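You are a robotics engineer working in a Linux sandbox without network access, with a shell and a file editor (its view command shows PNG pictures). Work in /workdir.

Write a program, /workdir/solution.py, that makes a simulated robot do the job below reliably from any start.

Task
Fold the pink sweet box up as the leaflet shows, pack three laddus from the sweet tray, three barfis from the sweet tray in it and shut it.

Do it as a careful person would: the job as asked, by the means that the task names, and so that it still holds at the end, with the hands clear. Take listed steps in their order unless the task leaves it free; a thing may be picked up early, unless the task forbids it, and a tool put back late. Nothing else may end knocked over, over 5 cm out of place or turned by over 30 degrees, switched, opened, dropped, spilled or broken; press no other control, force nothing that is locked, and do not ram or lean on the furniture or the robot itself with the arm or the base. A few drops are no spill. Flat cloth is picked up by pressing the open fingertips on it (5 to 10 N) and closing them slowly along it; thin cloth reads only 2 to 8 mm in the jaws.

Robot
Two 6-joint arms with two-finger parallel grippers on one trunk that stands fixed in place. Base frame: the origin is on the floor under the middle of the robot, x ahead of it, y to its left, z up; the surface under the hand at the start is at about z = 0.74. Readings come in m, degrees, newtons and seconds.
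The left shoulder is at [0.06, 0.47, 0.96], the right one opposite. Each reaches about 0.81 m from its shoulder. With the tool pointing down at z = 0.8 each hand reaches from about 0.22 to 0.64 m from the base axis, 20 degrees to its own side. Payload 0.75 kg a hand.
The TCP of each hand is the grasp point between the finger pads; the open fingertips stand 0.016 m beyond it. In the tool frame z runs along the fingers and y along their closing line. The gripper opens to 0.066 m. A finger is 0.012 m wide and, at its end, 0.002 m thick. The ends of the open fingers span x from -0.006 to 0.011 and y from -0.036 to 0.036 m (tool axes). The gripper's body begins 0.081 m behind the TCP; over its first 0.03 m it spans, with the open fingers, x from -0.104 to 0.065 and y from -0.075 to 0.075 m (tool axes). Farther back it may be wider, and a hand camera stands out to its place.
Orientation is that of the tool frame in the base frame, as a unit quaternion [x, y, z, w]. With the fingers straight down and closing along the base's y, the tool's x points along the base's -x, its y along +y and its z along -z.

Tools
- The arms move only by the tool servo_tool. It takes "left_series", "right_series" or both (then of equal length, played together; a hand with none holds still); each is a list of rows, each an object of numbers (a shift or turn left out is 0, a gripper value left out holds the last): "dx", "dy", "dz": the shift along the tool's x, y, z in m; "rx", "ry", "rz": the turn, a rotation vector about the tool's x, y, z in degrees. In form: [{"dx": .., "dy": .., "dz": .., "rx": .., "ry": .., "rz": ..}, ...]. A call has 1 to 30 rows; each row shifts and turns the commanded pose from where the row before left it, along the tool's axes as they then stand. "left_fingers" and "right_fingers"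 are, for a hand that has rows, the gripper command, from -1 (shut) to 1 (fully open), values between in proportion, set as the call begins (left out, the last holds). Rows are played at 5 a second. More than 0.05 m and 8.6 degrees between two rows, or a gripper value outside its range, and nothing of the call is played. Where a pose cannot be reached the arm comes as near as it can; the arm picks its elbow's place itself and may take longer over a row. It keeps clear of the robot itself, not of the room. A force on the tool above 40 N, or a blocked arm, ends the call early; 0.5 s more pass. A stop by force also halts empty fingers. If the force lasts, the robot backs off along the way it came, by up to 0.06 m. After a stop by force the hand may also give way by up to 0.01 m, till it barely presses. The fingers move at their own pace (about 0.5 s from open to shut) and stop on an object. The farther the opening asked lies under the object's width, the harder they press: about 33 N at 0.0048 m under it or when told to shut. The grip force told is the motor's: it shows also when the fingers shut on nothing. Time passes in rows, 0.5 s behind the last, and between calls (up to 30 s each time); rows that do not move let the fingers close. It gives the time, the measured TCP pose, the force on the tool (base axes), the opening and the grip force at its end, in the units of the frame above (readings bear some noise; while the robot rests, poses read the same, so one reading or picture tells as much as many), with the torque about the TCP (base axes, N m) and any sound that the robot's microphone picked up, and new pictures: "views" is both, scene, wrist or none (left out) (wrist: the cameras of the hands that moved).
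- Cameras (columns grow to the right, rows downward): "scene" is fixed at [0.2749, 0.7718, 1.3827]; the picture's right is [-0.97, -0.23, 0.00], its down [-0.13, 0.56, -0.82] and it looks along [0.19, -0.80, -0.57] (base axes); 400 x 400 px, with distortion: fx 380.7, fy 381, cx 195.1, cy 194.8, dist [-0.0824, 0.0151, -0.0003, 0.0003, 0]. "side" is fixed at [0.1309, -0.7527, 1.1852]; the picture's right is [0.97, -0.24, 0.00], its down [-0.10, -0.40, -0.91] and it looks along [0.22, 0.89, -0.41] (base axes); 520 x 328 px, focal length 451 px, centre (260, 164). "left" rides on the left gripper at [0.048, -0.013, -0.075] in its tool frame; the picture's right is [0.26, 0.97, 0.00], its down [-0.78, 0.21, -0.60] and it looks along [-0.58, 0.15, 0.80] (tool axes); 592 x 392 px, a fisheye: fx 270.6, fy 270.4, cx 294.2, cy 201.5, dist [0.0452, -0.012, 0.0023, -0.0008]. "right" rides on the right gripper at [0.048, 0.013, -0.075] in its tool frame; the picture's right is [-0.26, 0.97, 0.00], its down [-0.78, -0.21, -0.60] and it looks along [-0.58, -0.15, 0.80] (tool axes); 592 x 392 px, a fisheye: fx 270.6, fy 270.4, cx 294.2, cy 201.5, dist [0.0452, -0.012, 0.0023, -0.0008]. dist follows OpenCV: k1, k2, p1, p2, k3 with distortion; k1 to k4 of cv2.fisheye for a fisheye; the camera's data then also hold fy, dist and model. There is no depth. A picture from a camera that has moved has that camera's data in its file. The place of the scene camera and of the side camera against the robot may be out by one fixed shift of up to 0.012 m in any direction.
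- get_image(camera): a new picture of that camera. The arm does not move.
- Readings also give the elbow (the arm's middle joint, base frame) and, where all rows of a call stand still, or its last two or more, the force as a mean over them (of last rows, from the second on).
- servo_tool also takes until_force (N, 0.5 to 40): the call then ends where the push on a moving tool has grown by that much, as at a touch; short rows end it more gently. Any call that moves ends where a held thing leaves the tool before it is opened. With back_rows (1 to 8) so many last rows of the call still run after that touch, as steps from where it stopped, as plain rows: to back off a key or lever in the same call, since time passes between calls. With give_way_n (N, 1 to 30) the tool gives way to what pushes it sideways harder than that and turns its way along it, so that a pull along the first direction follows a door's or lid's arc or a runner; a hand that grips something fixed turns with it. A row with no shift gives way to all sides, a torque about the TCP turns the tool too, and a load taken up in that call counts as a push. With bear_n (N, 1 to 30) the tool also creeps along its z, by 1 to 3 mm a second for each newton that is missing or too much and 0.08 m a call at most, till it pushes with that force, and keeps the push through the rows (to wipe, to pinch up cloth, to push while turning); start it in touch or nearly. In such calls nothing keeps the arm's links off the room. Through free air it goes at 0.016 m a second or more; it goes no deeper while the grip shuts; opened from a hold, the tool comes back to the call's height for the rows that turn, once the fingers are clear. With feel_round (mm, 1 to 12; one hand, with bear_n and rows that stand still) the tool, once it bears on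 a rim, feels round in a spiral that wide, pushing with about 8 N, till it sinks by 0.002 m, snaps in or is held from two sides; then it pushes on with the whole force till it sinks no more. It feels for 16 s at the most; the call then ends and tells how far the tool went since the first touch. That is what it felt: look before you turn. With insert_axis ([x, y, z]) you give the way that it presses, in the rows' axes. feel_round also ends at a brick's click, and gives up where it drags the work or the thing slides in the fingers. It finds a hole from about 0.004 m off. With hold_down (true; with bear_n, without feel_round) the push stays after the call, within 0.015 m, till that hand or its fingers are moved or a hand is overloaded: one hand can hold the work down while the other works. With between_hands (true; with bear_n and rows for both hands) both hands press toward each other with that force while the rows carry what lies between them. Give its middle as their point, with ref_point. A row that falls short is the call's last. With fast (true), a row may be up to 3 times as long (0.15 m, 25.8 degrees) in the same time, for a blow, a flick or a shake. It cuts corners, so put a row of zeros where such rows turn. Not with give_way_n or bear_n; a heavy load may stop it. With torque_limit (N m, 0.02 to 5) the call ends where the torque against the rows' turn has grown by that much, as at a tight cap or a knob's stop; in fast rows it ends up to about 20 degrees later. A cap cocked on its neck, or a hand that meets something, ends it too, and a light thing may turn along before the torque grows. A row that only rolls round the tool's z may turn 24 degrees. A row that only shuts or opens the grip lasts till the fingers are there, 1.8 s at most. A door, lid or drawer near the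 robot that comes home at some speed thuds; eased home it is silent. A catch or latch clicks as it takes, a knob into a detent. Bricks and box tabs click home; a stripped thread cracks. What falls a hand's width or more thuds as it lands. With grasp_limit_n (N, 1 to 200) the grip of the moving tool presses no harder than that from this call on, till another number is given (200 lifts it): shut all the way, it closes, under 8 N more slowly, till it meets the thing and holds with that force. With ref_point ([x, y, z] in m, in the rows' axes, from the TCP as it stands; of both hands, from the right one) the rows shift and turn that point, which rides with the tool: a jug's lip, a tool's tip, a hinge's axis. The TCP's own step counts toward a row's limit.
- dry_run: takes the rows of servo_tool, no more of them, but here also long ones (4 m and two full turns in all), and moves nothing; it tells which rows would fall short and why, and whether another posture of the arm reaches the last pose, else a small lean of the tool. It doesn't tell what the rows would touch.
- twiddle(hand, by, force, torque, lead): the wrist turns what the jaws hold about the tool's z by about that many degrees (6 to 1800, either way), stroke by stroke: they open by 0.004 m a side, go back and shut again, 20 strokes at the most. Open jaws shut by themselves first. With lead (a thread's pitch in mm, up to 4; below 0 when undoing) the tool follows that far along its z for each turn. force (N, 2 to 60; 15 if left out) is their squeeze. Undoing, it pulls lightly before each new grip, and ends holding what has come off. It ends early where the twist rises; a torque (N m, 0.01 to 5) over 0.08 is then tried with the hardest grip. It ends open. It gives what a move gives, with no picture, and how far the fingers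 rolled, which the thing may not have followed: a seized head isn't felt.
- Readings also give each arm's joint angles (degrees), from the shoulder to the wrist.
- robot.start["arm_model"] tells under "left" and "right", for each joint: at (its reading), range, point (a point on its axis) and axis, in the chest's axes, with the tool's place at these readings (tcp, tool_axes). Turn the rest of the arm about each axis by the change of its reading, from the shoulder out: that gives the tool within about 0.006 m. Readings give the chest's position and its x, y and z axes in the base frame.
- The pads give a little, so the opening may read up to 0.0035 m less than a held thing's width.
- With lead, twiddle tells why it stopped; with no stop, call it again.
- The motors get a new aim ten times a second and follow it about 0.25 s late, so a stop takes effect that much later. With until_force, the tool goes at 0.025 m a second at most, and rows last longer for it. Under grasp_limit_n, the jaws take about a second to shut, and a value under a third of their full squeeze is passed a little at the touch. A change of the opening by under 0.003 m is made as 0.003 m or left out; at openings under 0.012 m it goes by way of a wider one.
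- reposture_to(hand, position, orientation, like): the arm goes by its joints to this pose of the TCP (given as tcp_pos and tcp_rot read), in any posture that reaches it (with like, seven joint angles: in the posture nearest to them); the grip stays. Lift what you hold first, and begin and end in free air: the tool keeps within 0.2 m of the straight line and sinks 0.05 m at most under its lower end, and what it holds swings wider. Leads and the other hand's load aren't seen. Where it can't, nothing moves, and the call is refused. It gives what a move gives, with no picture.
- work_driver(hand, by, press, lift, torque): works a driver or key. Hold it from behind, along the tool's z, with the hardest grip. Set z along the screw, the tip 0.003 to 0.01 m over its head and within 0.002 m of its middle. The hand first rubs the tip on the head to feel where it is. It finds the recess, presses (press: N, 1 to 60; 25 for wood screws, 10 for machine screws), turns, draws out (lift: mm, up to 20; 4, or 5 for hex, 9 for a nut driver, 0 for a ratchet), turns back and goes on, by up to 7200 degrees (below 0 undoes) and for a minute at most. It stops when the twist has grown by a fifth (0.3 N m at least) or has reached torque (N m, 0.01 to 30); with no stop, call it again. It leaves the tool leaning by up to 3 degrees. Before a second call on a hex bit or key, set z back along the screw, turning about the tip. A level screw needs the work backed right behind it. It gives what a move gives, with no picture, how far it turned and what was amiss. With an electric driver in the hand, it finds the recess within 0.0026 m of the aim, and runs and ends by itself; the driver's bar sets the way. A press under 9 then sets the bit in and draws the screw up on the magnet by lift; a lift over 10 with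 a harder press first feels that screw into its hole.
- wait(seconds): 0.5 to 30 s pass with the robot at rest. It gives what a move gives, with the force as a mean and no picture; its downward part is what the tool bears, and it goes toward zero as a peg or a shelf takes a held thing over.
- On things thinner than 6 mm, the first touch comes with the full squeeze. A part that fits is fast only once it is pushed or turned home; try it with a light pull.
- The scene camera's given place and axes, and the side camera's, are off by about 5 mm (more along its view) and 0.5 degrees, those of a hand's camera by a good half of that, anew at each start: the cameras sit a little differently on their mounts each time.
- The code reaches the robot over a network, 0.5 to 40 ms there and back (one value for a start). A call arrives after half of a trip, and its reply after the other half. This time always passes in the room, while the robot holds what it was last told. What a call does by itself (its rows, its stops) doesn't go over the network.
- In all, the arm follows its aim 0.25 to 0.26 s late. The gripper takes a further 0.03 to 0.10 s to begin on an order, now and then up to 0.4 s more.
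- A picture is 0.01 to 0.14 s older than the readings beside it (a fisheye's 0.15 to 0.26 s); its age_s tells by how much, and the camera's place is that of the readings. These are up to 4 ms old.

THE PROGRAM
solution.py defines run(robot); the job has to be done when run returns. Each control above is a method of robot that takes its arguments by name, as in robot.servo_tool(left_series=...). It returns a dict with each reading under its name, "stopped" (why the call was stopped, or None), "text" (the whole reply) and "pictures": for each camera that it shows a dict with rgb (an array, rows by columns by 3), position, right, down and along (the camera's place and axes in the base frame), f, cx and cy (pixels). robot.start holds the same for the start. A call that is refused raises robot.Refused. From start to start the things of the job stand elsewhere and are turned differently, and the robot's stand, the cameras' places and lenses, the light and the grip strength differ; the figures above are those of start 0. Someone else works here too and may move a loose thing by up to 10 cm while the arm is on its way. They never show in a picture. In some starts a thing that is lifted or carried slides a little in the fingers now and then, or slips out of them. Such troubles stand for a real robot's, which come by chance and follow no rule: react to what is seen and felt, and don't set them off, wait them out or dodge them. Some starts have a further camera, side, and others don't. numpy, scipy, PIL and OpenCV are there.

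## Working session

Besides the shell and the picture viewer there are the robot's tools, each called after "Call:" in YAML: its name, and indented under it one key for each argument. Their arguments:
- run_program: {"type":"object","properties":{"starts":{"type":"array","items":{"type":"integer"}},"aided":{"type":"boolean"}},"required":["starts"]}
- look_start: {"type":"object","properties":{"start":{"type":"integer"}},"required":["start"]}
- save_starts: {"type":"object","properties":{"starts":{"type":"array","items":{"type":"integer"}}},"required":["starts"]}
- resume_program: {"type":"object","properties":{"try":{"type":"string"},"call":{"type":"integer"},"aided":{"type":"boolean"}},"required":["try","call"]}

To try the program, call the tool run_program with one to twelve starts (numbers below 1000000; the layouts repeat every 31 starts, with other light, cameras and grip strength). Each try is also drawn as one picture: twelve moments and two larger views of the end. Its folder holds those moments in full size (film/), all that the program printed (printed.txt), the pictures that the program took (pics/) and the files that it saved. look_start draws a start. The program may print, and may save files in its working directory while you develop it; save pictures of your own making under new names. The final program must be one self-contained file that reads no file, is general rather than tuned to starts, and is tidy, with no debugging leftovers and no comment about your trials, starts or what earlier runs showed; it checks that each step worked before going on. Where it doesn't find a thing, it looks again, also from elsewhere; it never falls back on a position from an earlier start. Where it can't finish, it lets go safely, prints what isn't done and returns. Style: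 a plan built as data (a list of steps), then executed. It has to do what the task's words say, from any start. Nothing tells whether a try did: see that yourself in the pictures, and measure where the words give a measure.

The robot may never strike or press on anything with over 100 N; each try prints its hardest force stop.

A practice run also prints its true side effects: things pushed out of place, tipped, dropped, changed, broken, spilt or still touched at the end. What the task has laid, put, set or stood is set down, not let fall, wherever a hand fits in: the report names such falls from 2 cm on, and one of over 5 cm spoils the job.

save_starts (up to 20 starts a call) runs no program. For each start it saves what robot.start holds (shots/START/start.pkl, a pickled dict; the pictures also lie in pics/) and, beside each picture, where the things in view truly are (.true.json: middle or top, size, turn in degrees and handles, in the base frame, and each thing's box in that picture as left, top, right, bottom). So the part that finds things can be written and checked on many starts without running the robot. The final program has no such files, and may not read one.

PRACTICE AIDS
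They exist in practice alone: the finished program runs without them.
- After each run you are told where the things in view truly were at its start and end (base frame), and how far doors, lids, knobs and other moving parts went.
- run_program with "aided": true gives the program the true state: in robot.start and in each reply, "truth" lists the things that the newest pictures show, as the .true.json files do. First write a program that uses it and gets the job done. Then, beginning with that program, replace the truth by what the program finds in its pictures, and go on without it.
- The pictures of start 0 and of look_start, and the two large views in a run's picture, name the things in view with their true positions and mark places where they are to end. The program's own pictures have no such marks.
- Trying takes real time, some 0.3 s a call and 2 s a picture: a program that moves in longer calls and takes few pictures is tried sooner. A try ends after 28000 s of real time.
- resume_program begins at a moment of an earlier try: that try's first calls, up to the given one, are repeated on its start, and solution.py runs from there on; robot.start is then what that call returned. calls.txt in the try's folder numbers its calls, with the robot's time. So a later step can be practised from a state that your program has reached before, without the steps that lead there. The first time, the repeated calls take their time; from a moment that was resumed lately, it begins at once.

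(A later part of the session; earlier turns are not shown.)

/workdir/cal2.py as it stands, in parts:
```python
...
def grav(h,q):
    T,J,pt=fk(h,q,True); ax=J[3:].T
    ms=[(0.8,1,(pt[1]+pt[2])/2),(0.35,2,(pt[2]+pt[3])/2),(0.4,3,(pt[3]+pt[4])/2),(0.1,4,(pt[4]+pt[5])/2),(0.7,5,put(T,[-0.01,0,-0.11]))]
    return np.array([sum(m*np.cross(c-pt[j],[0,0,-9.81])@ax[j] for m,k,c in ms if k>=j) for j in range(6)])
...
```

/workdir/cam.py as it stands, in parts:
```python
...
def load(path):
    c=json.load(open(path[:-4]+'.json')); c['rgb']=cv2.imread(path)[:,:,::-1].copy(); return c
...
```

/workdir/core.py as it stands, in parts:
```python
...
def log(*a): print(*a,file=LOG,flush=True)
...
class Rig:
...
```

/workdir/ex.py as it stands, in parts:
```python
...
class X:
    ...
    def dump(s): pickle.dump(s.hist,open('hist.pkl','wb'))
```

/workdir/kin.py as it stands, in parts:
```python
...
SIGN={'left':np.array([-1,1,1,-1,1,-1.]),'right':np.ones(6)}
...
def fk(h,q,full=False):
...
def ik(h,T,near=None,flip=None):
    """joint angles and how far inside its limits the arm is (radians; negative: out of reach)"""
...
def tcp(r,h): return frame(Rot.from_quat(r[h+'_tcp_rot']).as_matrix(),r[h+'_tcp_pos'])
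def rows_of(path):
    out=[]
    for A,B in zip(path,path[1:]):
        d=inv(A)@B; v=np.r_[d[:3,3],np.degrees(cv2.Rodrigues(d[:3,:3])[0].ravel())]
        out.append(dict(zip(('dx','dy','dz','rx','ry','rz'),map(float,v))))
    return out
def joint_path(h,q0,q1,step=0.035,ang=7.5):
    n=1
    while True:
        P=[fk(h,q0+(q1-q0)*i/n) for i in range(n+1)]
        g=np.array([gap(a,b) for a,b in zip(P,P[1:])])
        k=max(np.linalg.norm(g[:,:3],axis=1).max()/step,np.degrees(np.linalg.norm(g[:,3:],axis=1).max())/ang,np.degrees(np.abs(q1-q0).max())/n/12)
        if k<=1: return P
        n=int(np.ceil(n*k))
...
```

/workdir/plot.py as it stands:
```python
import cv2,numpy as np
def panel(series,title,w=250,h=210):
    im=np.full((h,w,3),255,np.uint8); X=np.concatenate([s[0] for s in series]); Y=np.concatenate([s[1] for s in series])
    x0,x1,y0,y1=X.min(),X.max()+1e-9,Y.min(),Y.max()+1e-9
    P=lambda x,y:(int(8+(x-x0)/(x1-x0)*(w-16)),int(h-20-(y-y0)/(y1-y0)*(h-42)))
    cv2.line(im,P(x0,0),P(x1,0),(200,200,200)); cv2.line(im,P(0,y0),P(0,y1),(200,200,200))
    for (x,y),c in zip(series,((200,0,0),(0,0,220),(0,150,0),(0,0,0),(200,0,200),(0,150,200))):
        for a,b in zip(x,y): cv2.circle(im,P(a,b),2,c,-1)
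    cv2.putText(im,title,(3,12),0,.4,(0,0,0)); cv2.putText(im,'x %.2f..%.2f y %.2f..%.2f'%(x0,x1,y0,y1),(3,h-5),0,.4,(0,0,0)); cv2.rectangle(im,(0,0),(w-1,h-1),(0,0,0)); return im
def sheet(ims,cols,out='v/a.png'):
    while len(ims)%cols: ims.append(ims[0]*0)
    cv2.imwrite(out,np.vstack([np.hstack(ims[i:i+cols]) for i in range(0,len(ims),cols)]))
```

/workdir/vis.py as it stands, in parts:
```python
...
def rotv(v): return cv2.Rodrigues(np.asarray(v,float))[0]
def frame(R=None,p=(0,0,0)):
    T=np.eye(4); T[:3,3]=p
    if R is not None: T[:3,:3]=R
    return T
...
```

View /workdir/v/a.png

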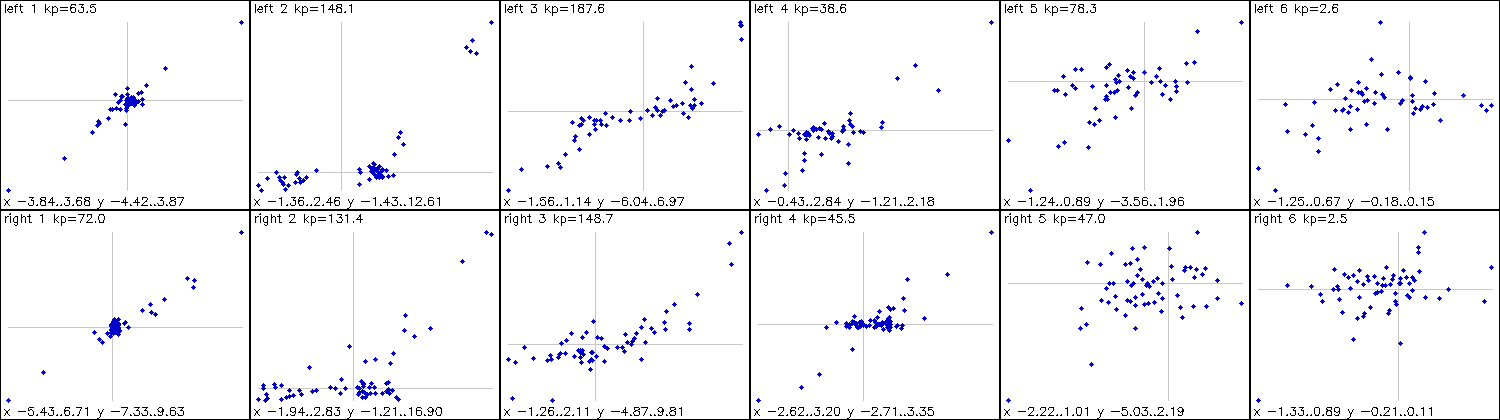

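```bash
cd /workdir && cat > solution.py <<'E'
import sys; sys.path.insert(0,'/workdir')
from ops import *
def run(robot):
    g=Rig(robot); rng=np.random.default_rng(1); out=[]
    cmd={H.h:H.cmd for H in(g.L,g.R)}
    def to(Q,tag,hold=0):
        P={h:joint_path(h,ik(h,cmd[h])[0],Q[h]) for h in Q}; n=max(map(len,P.values()))
        rows={h+'_series':(rows_of(P[h])+[{'dx':0}]*40)[:n-1+hold] for h in Q}
        r=robot.servo_tool(**rows,left_fingers=-1,right_fingers=-1)
        for h in Q: out.append((h,tag,Q[h],ik(h,cmd[h])[0],{a:b for a,b in r.items() if a not in('pictures','text')})); cmd[h]=P[h][-1]
        if r['stopped']: log('stopped',tag,r['stopped'])
        return r
    ctr={'left':np.array([.36,.30,.90]),'right':np.array([.36,-.26,.92])}
    for k in range(14):
        Q={h:ik(h,frame(rotv(rng.uniform(-.2,.2,3)*[1,1,3])@DOWN,ctr[h]+rng.uniform(-1,1,3)*[.1,.1,.03]+[.06,0,0]))[0] for h in ctr}
        to(Q,'free')
        for amp in(3,3):
            Q={h:Q[h]+rad(amp)*rng.choice([-1,1],6) for h in Q}; to(Q,'free')
        if k%5==0: to(Q,'hold',10)
    to({'right':ik('right',frame(DOWN,[.35,-.3,.95]))[0]},'x')
    for p in([.50,.40],[.30,.42]):
        q=lambda z,dx=0,dy=0:{'left':ik('left',frame(DOWN,[p[0]+dx,p[1]+dy,z]))[0]}
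        to(q(.85),'x'); z=.785
        while True:
            r=to(q(z),'press',1); z-=.002
            if r['left_wrist_force'][2]>26 or z<.70: break
        for ax in(0,1):
            for d in list(range(0,13,2))+list(range(10,-13,-2))+list(range(-10,1,2)):
                to(q(z+.002,*(np.eye(2)[ax]*d*mm)),'lat%d'%ax,1)
        for i in range(14): z+=.002; to(q(z),'lift',1)
        to(q(.85),'x')
    pickle.dump(out,open('id.pkl','wb'))
E
```

```text
(no output)
```

Call:
run_program:
  starts: [0,17]

```text
start 0: the program ran to its end; ended at 234 s after 228 calls; force stops 2, the hardest at 40 N; side effects: none; picture: runs/027_start0/film.png
truly, at the start (base frame, m): pink sweet box middle [0.381, 0.105, 0.741], turned -58.0 degrees; laddu middle [0.314, -0.228, 0.76], turned -97.0 degrees; pink sweet box inside top [0.383, 0.106, 0.743], turned -58.0 degrees; laddu middle [0.464, -0.22, 0.76], turned -177.0 degrees; laddu middle [0.389, -0.224, 0.76], turned -137.0 degrees; barfi middle [0.46, -0.144, 0.754], turned 89.0 degrees; barfi middle [0.385, -0.148, 0.754], turned 94.0 degrees; barfi middle [0.31, -0.152, 0.754], turned 99.0 degrees; sweet tray middle [0.387, -0.186, 0.747], turned 93.0 degrees; pink sweet box front wall middle [0.304, 0.056, 0.741], turned to -0.0 degrees (shut 90.0, open 0.0); pink sweet box wall top middle [0.282, 0.043, 0.741], turned to -0.0 degrees (shut 90.0, open 0.0); pink sweet box inner wall middle [0.26, 0.029, 0.741], turned to 0.0 degrees (shut 90.0, open 0.0); pink sweet box left front ear middle [0.241, 0.152, 0.741], turned to -0.0 degrees (shut 90.0, open 0.0); pink sweet box left side middle [0.321, 0.202, 0.741], turned to 0.0 degrees (shut 90.0, open 0.0); pink sweet box right front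 ear middle [0.362, -0.041, 0.741], turned to -0.0 degrees (shut 90.0, open 0.0); pink sweet box right side middle [0.442, 0.008, 0.741], turned to 0.0 degrees (shut 90.0, open 0.0)
truly, at the end (base frame, m): pink sweet box middle [0.381, 0.105, 0.741], turned -58.0 degrees; laddu middle [0.314, -0.228, 0.76], turned -97.0 degrees; pink sweet box inside top [0.383, 0.106, 0.743], turned -58.0 degrees; laddu middle [0.464, -0.22, 0.76], turned -177.0 degrees; laddu middle [0.389, -0.224, 0.76], turned -137.0 degrees; barfi middle [0.46, -0.144, 0.754], turned 89.0 degrees; barfi middle [0.385, -0.148, 0.754], turned 94.0 degrees; barfi middle [0.31, -0.152, 0.754], turned 99.0 degrees; sweet tray middle [0.387, -0.186, 0.747], turned 93.0 degrees; pink sweet box left back ear middle [0.398, 0.25, 0.741], turned to 0.0 degrees (shut 90.0, open 0.0); pink sweet box left side middle [0.321, 0.202, 0.741], turned to 0.0 degrees (shut 90.0, open 0.0); pink sweet box left lid wing middle [0.48, 0.289, 0.741], turned to 0.0 degrees (shut 90.0, open 0.0); pink sweet box left front ear middle [0.241, 0.152, 0.741], turned to -0.0 degrees (shut 90.0, open 0.0); pink sweet box right front ear middle [0.362, -0.041, 0.741], turned to -0.0 degrees (shut 90.0, open 0.0); pink sweet box back wall middle [0.459, 0.154, 0.741], turned to -0.0 degrees (shut 90.0, open 0.0); pink sweet box lid middle [0.532, 0.2, 0.741], turned to -0.0 degrees (shut 90.0, open 0.0)
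truly, parts that move: pink sweet box front wall turns from 90 (shut) to 0 (open) degrees: -0 at the start, -0 to -0 on the way, -0 at the end; pink sweet box wall top turns from 90 (shut) to 0 (open) degrees: -0 at the start, -0 to -0 on the way, -0 at the end; pink sweet box inner wall turns from 90 (shut) to 0 (open) degrees: 0 at the start, 0 to 0 on the way, 0 at the end; pink sweet box left front ear turns from 90 (shut) to 0 (open) degrees: -0 at the start, -0 to -0 on the way, -0 at the end; pink sweet box left side turns from 90 (shut) to 0 (open) degrees: 0 at the start, 0 to 0 on the way, 0 at the end; pink sweet box right front ear turns from 90 (shut) to 0 (open) degrees: -0 at the start, -0 to -0 on the way, -0 at the end; pink sweet box right side turns from 90 (shut) to 0 (open) degrees: 0 at the start, 0 to 0 on the way, 0 at the end; pink sweet box left lid wing turns from 90 (shut) to 0 (open) degrees: 0 at the start, 0 to 0 on the way, 0 at the end

start 17: the program ran to its end; ended at 235 s after 227 calls; force stops 2, the hardest at 40 N; side effects: none; picture: runs/027_start17/film.png
truly, at the start (base frame, m): pink sweet box middle [0.327, 0.087, 0.741], turned -89.0 degrees; laddu middle [0.428, -0.118, 0.76], turned 107.0 degrees; pink sweet box inside top [0.329, 0.087, 0.743], turned -89.0 degrees; laddu middle [0.361, -0.152, 0.76], turned 67.0 degrees; laddu middle [0.294, -0.186, 0.76], turned 27.0 degrees; barfi middle [0.462, -0.185, 0.754], turned -57.0 degrees; barfi middle [0.328, -0.254, 0.754], turned -67.0 degrees; barfi middle [0.395, -0.219, 0.754], turned -62.0 degrees; sweet tray middle [0.378, -0.186, 0.747], turned -63.0 degrees; pink sweet box right side middle [0.329, -0.027, 0.741], turned to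 0.0 degrees (shut 90.0, open 0.0); pink sweet box right back ear middle [0.42, -0.026, 0.741], turned to 0.0 degrees (shut 90.0, open 0.0); pink sweet box back wall middle [0.419, 0.088, 0.741], turned to -0.0 degrees (shut 90.0, open 0.0); pink sweet box right front ear middle [0.234, -0.029, 0.741], turned to -0.0 degrees (shut 90.0, open 0.0); pink sweet box front wall middle [0.235, 0.085, 0.741], turned to -0.0 degrees (shut 90.0, open 0.0); pink sweet box wall top middle [0.209, 0.085, 0.741], turned to -0.0 degrees (shut 90.0, open 0.0); pink sweet box right lid wing middle [0.51, -0.014, 0.741], turned to 0.0 degrees (shut 90.0, open 0.0)
truly, at the end (base frame, m): pink sweet box middle [0.327, 0.087, 0.741], turned -89.0 degrees; laddu middle [0.428, -0.118, 0.76], turned 107.0 degrees; pink sweet box inside top [0.329, 0.087, 0.743], turned -89.0 degrees; laddu middle [0.361, -0.152, 0.76], turned 67.0 degrees; laddu middle [0.294, -0.186, 0.76], turned 27.0 degrees; barfi middle [0.462, -0.185, 0.754], turned -57.0 degrees; barfi middle [0.328, -0.254, 0.754], turned -67.0 degrees; barfi middle [0.395, -0.219, 0.754], turned -62.0 degrees; sweet tray middle [0.378, -0.186, 0.747], turned -63.0 degrees; pink sweet box left side middle [0.325, 0.201, 0.741], turned to 0.0 degrees (shut 90.0, open 0.0); pink sweet box left front ear middle [0.231, 0.199, 0.741], turned to -0.0 degrees (shut 90.0, open 0.0); pink sweet box left back ear middle [0.416, 0.202, 0.741], turned to 0.0 degrees (shut 90.0, open 0.0); pink sweet box left lid wing middle [0.506, 0.193, 0.741], turned to 0.0 degrees (shut 90.0, open 0.0); pink sweet box right side middle [0.329, -0.027, 0.741], turned to 0.0 degrees (shut 90.0, open 0.0); pink sweet box right back ear middle [0.42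, -0.026, 0.741], turned to 0.0 degrees (shut 90.0, open 0.0); pink sweet box right front ear middle [0.234, -0.029, 0.741], turned to -0.0 degrees (shut 90.0, open 0.0)
truly, parts that move: pink sweet box right side turns from 90 (shut) to 0 (open) degrees: 0 at the start, 0 to 0 on the way, 0 at the end; pink sweet box right back ear turns from 90 (shut) to 0 (open) degrees: 0 at the start, 0 to 0 on the way, 0 at the end; pink sweet box back wall turns from 90 (shut) to 0 (open) degrees: -0 at the start, -0 to -0 on the way, -0 at the end; pink sweet box right front ear turns from 90 (shut) to 0 (open) degrees: -0 at the start, -0 to -0 on the way, -0 at the end; pink sweet box front wall turns from 90 (shut) to 0 (open) degrees: -0 at the start, -0 to -0 on the way, -0 at the end; pink sweet box wall top turns from 90 (shut) to 0 (open) degrees: -0 at the start, -0 to -0 on the way, -0 at the end; pink sweet box right lid wing turns from 90 (shut) to 0 (open) degrees: 0 at the start, 0 to 0 on the way, 0 at the end; pink sweet box left lid wing turns from 90 (shut) to 0 (open) degrees: 0 at the start, 0 to 0 on the way, 0 at the end
```

```bash
cd /workdir && cat > id1.py <<'E'
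from kin import *
from plot import *
from cal2 import grav
import pickle,glob
np.set_printoptions(suppress=True,precision=2,linewidth=200)
ims=[];ims2=[]
for d in sorted(glob.glob('runs/*'))[-2:]:
    D=pickle.load(open(d+'/id.pkl','rb')); print(open(d+'/log.txt').read()[:300])
    for hh in SIGN:
        F=[(q-ik(h,tcp(r,h))[0],np.sign(q-q0),grav(h,q),np.abs(q-q0)) for h,tag,q,q0,r in D if h==hh and tag=='free']
        E,S,G,M=map(np.array,zip(*F)); E=np.degrees(E); out=[]
        for j in range(6):
            k=M[:,j]>np.radians(2.5); X=np.c_[np.ones(len(E)),S[:,j],G[:,j]-G[:,j].mean(),S[:,j]*(abs(G[:,j])-abs(G[:,j]).mean())][k]; w=np.linalg.lstsq(X,E[k,j],rcond=None)[0]
            out.append('%.2f±%.2f g%.2f,%.2f (%.2f)'%(*w,(E[k,j]-X@w).std()))
        print(d[-7:],hh[0],' | '.join(out))
    ser={t:[(np.degrees(q-ik(h,tcp(r,h))[0]),-fk(h,q,True)[1].T@np.r_[r[h+'_wrist_force'],r[h+'_wrist_torque']]) for h,tag,q,q0,r in D if tag==t] for t in('press','lat0','lat1','lift')}
    for j in range(6): ims.append(panel([(np.array([a[j] for a,b in v]),np.array([b[j] for a,b in v])) for v in ser.values()],'joint %d'%(j+1)))
sheet(ims,6)
E
python3 id1.py
```

```text
stopped lat0 stopped in row 2 (left hand): the force on the tool passed its limit at 40 N (the readings are from after the stop); the commanded pose is now the measured one
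stopped lat0 stopped in row 2 (left hand): the force on the tool passed its limit at 40 N (the readings are from after the stop
_start0 l -0.16±0.01 g0.00,0.00 (0.12) | -0.30±0.74 g-0.19,0.06 (0.14) | -0.16±0.41 g-0.04,-0.15 (0.20) | 0.75±0.19 g0.75,1.04 (0.22) | -0.13±0.22 g-0.58,-0.84 (0.19) | -0.31±0.17 g1.00,-1.65 (0.18)
_start0 r 0.01±0.08 g0.00,0.00 (0.13) | -0.45±0.75 g-0.19,0.08 (0.12) | 0.04±0.49 g0.30,0.05 (0.19) | -0.19±0.20 g0.09,-0.44 (0.20) | -0.07±0.18 g-0.74,-0.05 (0.18) | 0.08±0.23 g-5.23,2.09 (0.21)
stopped lat0 stopped in row 2 (left hand): the force on the tool passed its limit at 40 N (the readings are from after the stop); the commanded pose is now the measured one
stopped lat0 stopped in row 2 (left hand): the force on the tool passed its limit at 40 N (the readings are from after the stop
start17 l -0.17±0.04 g0.00,0.00 (0.13) | -0.19±0.72 g-0.16,0.05 (0.18) | -0.28±0.41 g-0.15,-0.11 (0.21) | 0.82±0.22 g0.74,0.40 (0.24) | 0.12±0.21 g-0.54,0.69 (0.19) | -0.38±0.21 g-0.11,5.64 (0.19)
start17 r -0.02±0.06 g0.00,0.00 (0.12) | -0.43±0.79 g-0.21,0.09 (0.11) | 0.06±0.41 g0.13,0.07 (0.19) | -0.04±0.20 g-0.60,-1.66 (0.21) | -0.16±0.27 g-1.04,-0.44 (0.19) | -0.01±0.25 g-13.04,-28.44 (0.21)
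```

View /workdir/v/a.png

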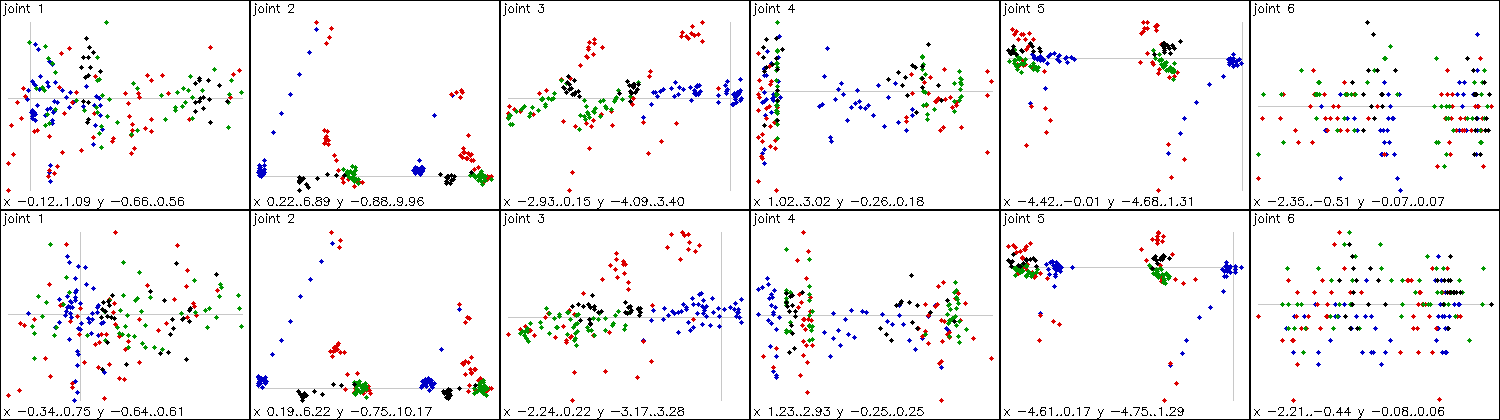

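```bash
cd /workdir && ls
```

```text
__pycache__
body.py
cal1.py
cal2.py
cam.py
core.py
d1.py
d2.py
dry.py
ex.py
fin1.py
fin2.py
flex.py
gen1.py
id1.py
jl.py
kin.py
kp1.py
kp2.py
last
lay.py
lg
log.txt
mont.py
o1.py
old
ops.py
pics
pl2.py
plat.py
plot.py
raw.pkl
runs
shots
solution.py
start0
state.pkl
tr.py
v
vis.py
zoom.py
```

```bash
cd /workdir && cat core.py && cat kin.py
```

```text
from kin import *
import pickle,time
np.set_printoptions(suppress=True,precision=1,linewidth=220)
LOG=open('log.txt','w')
RAW=open('raw.pkl','wb'); STATE=open('state.pkl','wb')
def log(*a): print(*a,file=LOG,flush=True)
UP=np.array([0,0,1.]); EX=np.array([1.,0,0]); EY=np.array([0,1.,0])
BAND=np.radians([.1,.8,.4,.2,.15,.15]); BIAS=np.radians([0,.22,.2,0,.1,0])
STIFF=np.array([50,255,210,14,100,10.])
NAMES={'left side':'sideL','right side':'sideR','front wall':'front','wall top':'top','inner wall':'inner','back wall':'back','lid':'lid','lid flap':'tuck','left front ear':'fearL','right front ear':'fearR','left back ear':'bearL','right back ear':'bearR','left lid wing':'wingL','right lid wing':'wingR'}
def unit(v): return np.asarray(v,float)/np.linalg.norm(v)
def tool(z,x):
    z=unit(z); x=unit(x-z*(x@z)); return np.c_[x,np.cross(z,x),z]
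def tip(side=0,opening=0.066): return np.array([.0035,side*opening/2,.014])
def at(R,p,point): return frame(R,np.asarray(p)-R@point)
def line(A,B,step=0.02,ang=6,point=np.zeros(3)):
    a,b=put(A,point),put(B,point); w=gap(A,B)[3:]
    n=max(1,int(np.ceil(max(np.linalg.norm(b-a)/step,np.degrees(np.linalg.norm(w))/ang))))
    return [at(rotv(w*i/n)@A[:3,:3],a+(b-a)*i/n,point) for i in range(1,n+1)]
class Hand:
    def __init__(s,rig,h):
        s.rig=rig; s.h=h; s.off=np.zeros(6); s.cmd=tcp(rig.r,h); s.lead=np.zeros(6); s.aim=None; s.push=np.zeros(3); s.point=tip(); s.w=.066
    def q(s): return ik(s.h,tcp(s.rig.r,s.h),joints(s.rig.r,s.h))[0]+s.off
    def pose(s): return fk(s.h,s.q())
    def goal(s): return s.pose() if s.aim is None else fk(s.h,s.aim)
    def rows(s,path,comp=True,push=None):
        q=s.q() if s.aim is None else s.aim; out=[s.cmd]
        f0=s.push; f1=s.push if push is None else np.asarray(push,float); s.push=f1 if f1.ndim==1 else f1[-1]
        for i,T in enumerate(path):
            qn,m=ik(s.h,T,q)
            if m<0: log('  !! unreachable',m,np.degrees(qn))
            if comp: s.lead=np.clip(s.lead+(qn-q)*3,-BAND,BAND)
            F=f0+(f1-f0)*(i+1)/len(path) if f1.ndim==1 else f1[i]; J=fk(s.h,qn,True)[1]
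            give=J.T@np.r_[F,np.cross(T[:3,:3]@s.point,F)]/STIFF
            q=qn; G=fk(s.h,q-s.off+s.lead-BIAS+give)
            out+=line(out[-1],G,0.045,8.2)
        s.aim=q; s.cmd=out[-1]
        return rows_of(out)
class Rig:
    def __init__(s,robot):
        s.robot=robot; s.r=robot.start; s.L=Hand(s,'left'); s.R=Hand(s,'right'); s.n=0; s.ang={}; s.B=None
    def save(s):
        st=dict(n=s.n,B=s.B,ang=dict(s.ang),key=np.r_[s.r['left_tcp_pos'],s.r['right_tcp_pos']],clock=s.r['clock'])
        for H in(s.L,s.R): st[H.h]={k:v for k,v in vars(H).items() if k!='rig'}
        pickle.dump(st,STATE); STATE.flush()
    def resume(s,name,n):
        f=open(f'/workdir/runs/{name}/state.pkl','rb')
        while True:
            st=pickle.load(f)
            if st['n']==n: break
        log('resumed',n,st['clock'],s.r['clock'],(np.r_[s.r['left_tcp_pos'],s.r['right_tcp_pos']]-st['key'])*1e3)
        s.n=st['n']; s.B=st['B']; s.ang=st['ang']
        for H in(s.L,s.R): vars(H).update(st[H.h])
        return s
    def play(s,H,path,f=None,tag='',comp=True,push=None,**k):
        return s.both({H:(path,f,push)},tag,comp,**k)
    def both(s,moves,tag='',comp=True,**k):
        rows={H:H.rows(path,comp,push) for H,(path,f,push) in moves.items()}; n=max(map(len,rows.values()))
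        for H,(path,f,push) in moves.items():
            rows[H]+=[{'dx':0.}]*(n-len(rows[H]))
            if f is not None: k[H.h+'_fingers']=float(np.clip(f/0.033-1,-1,1)); H.w=f
        views=k.pop('views',None)
        for i in range(0,n,30):
            if views and i+30>=n: k['views']=views
            s.r=s.robot.servo_tool(**{H.h+'_series':rows[H][i:i+30] for H in moves},**k); s.n+=1
        r=s.r; out=[]
        for H in moves:
            e=gap(H.goal(),H.pose())
            pickle.dump((H.h,tag,H.cmd,{a:b for a,b in r.items() if a not in('pictures','text')}),RAW); RAW.flush()
            if r['stopped'] or any('out of reach' in a for a in r):
                H.cmd=tcp(r,H.h); H.aim=None; H.lead=np.zeros(6)
            out+=[H.h[0],tag,'e%.1f,%.1f,%.1f|%.1f'%(*e[:3]*1e3,np.degrees(np.linalg.norm(e[3:]))),'F%.0f,%.0f,%.0f'%tuple(r[H.h+'_wrist_force']),'o%.1f'%(r[H.h+'_opening']*1e3),r[H.h+'_grip_force']]
        extra={a[:25]:str(b)[:150] for a,b in r.items() if not a.startswith(('left_','right_','chest')) and a not in('text','truth','pictures','clock') and b and 'allow' not in a and 'so far' not in a}
        log(s.n,*out,s.truth(r),extra or ''); s.save()
        return r
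    def expect(s,B=None,**ang): pass
    def go(s,H,T,step=0.02,ang=6,point=np.zeros(3),**k): return s.play(H,line(H.goal(),T,step,ang,point),**k)
    def swing(s,H,T,**k):
        q0=H.q() if H.aim is None else H.aim
        return s.play(H,joint_path(H.h,q0,ik(H.h,T)[0])[1:],**k)
    def settle(s,H,n=3,tol=0.0008,**k):
        for i in range(n):
            if np.linalg.norm(gap(H.goal(),H.pose())[:3])<tol: break
            e=H.aim-H.q(); big=np.abs(e)>np.radians([.04,.05,.06,.15,.12,.3])
            new=np.where(e*H.lead>0,H.lead+0.8*e,np.sign(e)*BAND*0.8)
            H.lead=np.where(big,new,H.lead)
            s.play(H,[H.goal()],tag='settle',comp=False,**k)
    def truth(s,r):
        if 'truth' not in r: return ''
        b=[e for e in r['truth'] if e['name']=='pink sweet box']; out=''
        if b:
            e=b[0]; s.B=box_frame(e['centre'][0],e['centre'][1],np.radians(e['yaw'])); out='%d,%d,%d,%d%s '%(*np.round(np.array(e['centre'])*1e3),e['yaw'],',tilt%s'%e['tilt'] if e['tilt'] else '')
        new={NAMES[e['name'][15:]]:e['now'] for e in r['truth'] if 'now' in e}
        out+=' '.join('%s=%.0f'%(k,v) for k,v in new.items() if abs(v-s.ang.get(k,0))>0.7); s.ang.update(new)
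        return out
    def wait(s,t,tag='wait'):
        s.r=s.robot.wait(seconds=t); s.n+=1; log(s.n,tag,t,s.truth(s.r)); s.save()
    def all(s): return '| '+' '.join('%s=%.0f'%(k,v) for k,v in s.ang.items() if abs(v)>1)
    def look(s,camera='scene',B=None):
        r=s.robot.get_image(camera=camera); s.n+=1
        log(s.n,'   look',camera,s.truth(r),s.all()); s.save()
        return r
def rig0(robot):
    g=Rig(robot); g.L.off=np.radians([-1.82,.68,-.6,4.53,.38,.38]); g.R.off=np.radians([.53,.34,-.03,-2.1,-.26,2.66])
    g.B=box_frame(.381,.105,np.radians(-58)); return g
def lean(o,tilt): return -unit(o)*np.sin(np.radians(tilt))-UP*np.cos(np.radians(tilt))

def radial(h,p,tilt,spin=0):
    o=unit((SHOULDER[h]-p)*[1,1,0]); z=lean(o,tilt)
    return tool(z,o)@rz(np.radians(spin))
from vis import *
JOINTS=[0,1,3,4,5,6]
LOW=np.radians([-175,-104,2,-175,5,-175]); HIGH=np.radians([175,70,178,175,126,175])
def rx(a): c,s=np.cos(a),np.sin(a); return np.array([[1,0,0],[0,c,-s],[0,s,c]])
def ry(a): c,s=np.cos(a),np.sin(a); return np.array([[c,0,s],[0,1,0],[-s,0,c]])
def rz(a): c,s=np.cos(a),np.sin(a); return np.array([[c,-s,0],[s,c,0],[0,0,1]])
LINKS=np.array([[0,0,0],[.0595,0,.3],[0,0,.2],[0,0,.1],[0,0,.105],[0,0,.095]])
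SHOULDER={'left':np.array([.06,.47,.96]),'right':np.array([.06,-.47,.96])}
SIGN={'left':np.array([-1,1,1,-1,1,-1.]),'right':np.ones(6)}
def joints(r,h): return np.radians(r[h+'_joint angles'])[JOINTS]*SIGN[h]
def fk(h,q,full=False):
    R=np.eye(3); p=SHOULDER[h]; ax=[]; pt=[]
    for i,f in enumerate((rz,ry,ry,rz,ry,rz)):
        ax.append(R[:,2 if f is rz else 1]); pt.append(p)
        R=R@f(q[i]); p=p+R@LINKS[i]
    T=frame(R,p)
    if not full: return T
    ax=np.array(ax); pt=np.array(pt)
    return T,np.r_[np.cross(ax,p-pt).T,ax.T],pt
UPPER=np.hypot(.0595,.3); BEND=np.arctan2(.0595,.3)
def ik(h,T,near=None,flip=None):
    """joint angles and how far inside its limits the arm is (radians; negative: out of reach)"""
    w=T[:3,3]-0.2*T[:3,2]-SHOULDER[h]
    q1=np.arctan2(w[1],w[0]); d=np.linalg.norm(w)
    c=(d*d-UPPER**2-0.09)/(0.6*UPPER); e=np.arccos(np.clip(c,-1,1))
    q2=np.arctan2(np.hypot(w[0],w[1]),w[2])-np.arctan2(.3*np.sin(e),UPPER+.3*np.cos(e))-BEND
    q3=e+BEND
    M=(rz(q1)@ry(q2+q3)).T@T[:3,:3]
    q5=np.arccos(np.clip(M[2,2],-1,1)); q4=np.arctan2(M[1,2],M[0,2]); q6=np.arctan2(M[2,1],-M[2,0])
    q=np.array([q1,q2,q3,q4,q5,q6])
    return q,min((q-LOW).min(),(HIGH-q).min(),e-0.2 if c<1 else -0.2-(c-1)*5)
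def gap(A,B): return np.r_[B[:3,3]-A[:3,3],cv2.Rodrigues(B[:3,:3]@A[:3,:3].T)[0].ravel()]
def tcp(r,h): return frame(Rot.from_quat(r[h+'_tcp_rot']).as_matrix(),r[h+'_tcp_pos'])
def rows_of(path):
    out=[]
    for A,B in zip(path,path[1:]):
        d=inv(A)@B; v=np.r_[d[:3,3],np.degrees(cv2.Rodrigues(d[:3,:3])[0].ravel())]
        out.append(dict(zip(('dx','dy','dz','rx','ry','rz'),map(float,v))))
    return out
def joint_path(h,q0,q1,step=0.035,ang=7.5):
    n=1
    while True:
        P=[fk(h,q0+(q1-q0)*i/n) for i in range(n+1)]
        g=np.array([gap(a,b) for a,b in zip(P,P[1:])])
        k=max(np.linalg.norm(g[:,:3],axis=1).max()/step,np.degrees(np.linalg.norm(g[:,3:],axis=1).max())/ang,np.degrees(np.abs(q1-q0).max())/n/12)
        if k<=1: return P
        n=int(np.ceil(n*k))
DOWN=np.diag([-1.,1,-1])
```

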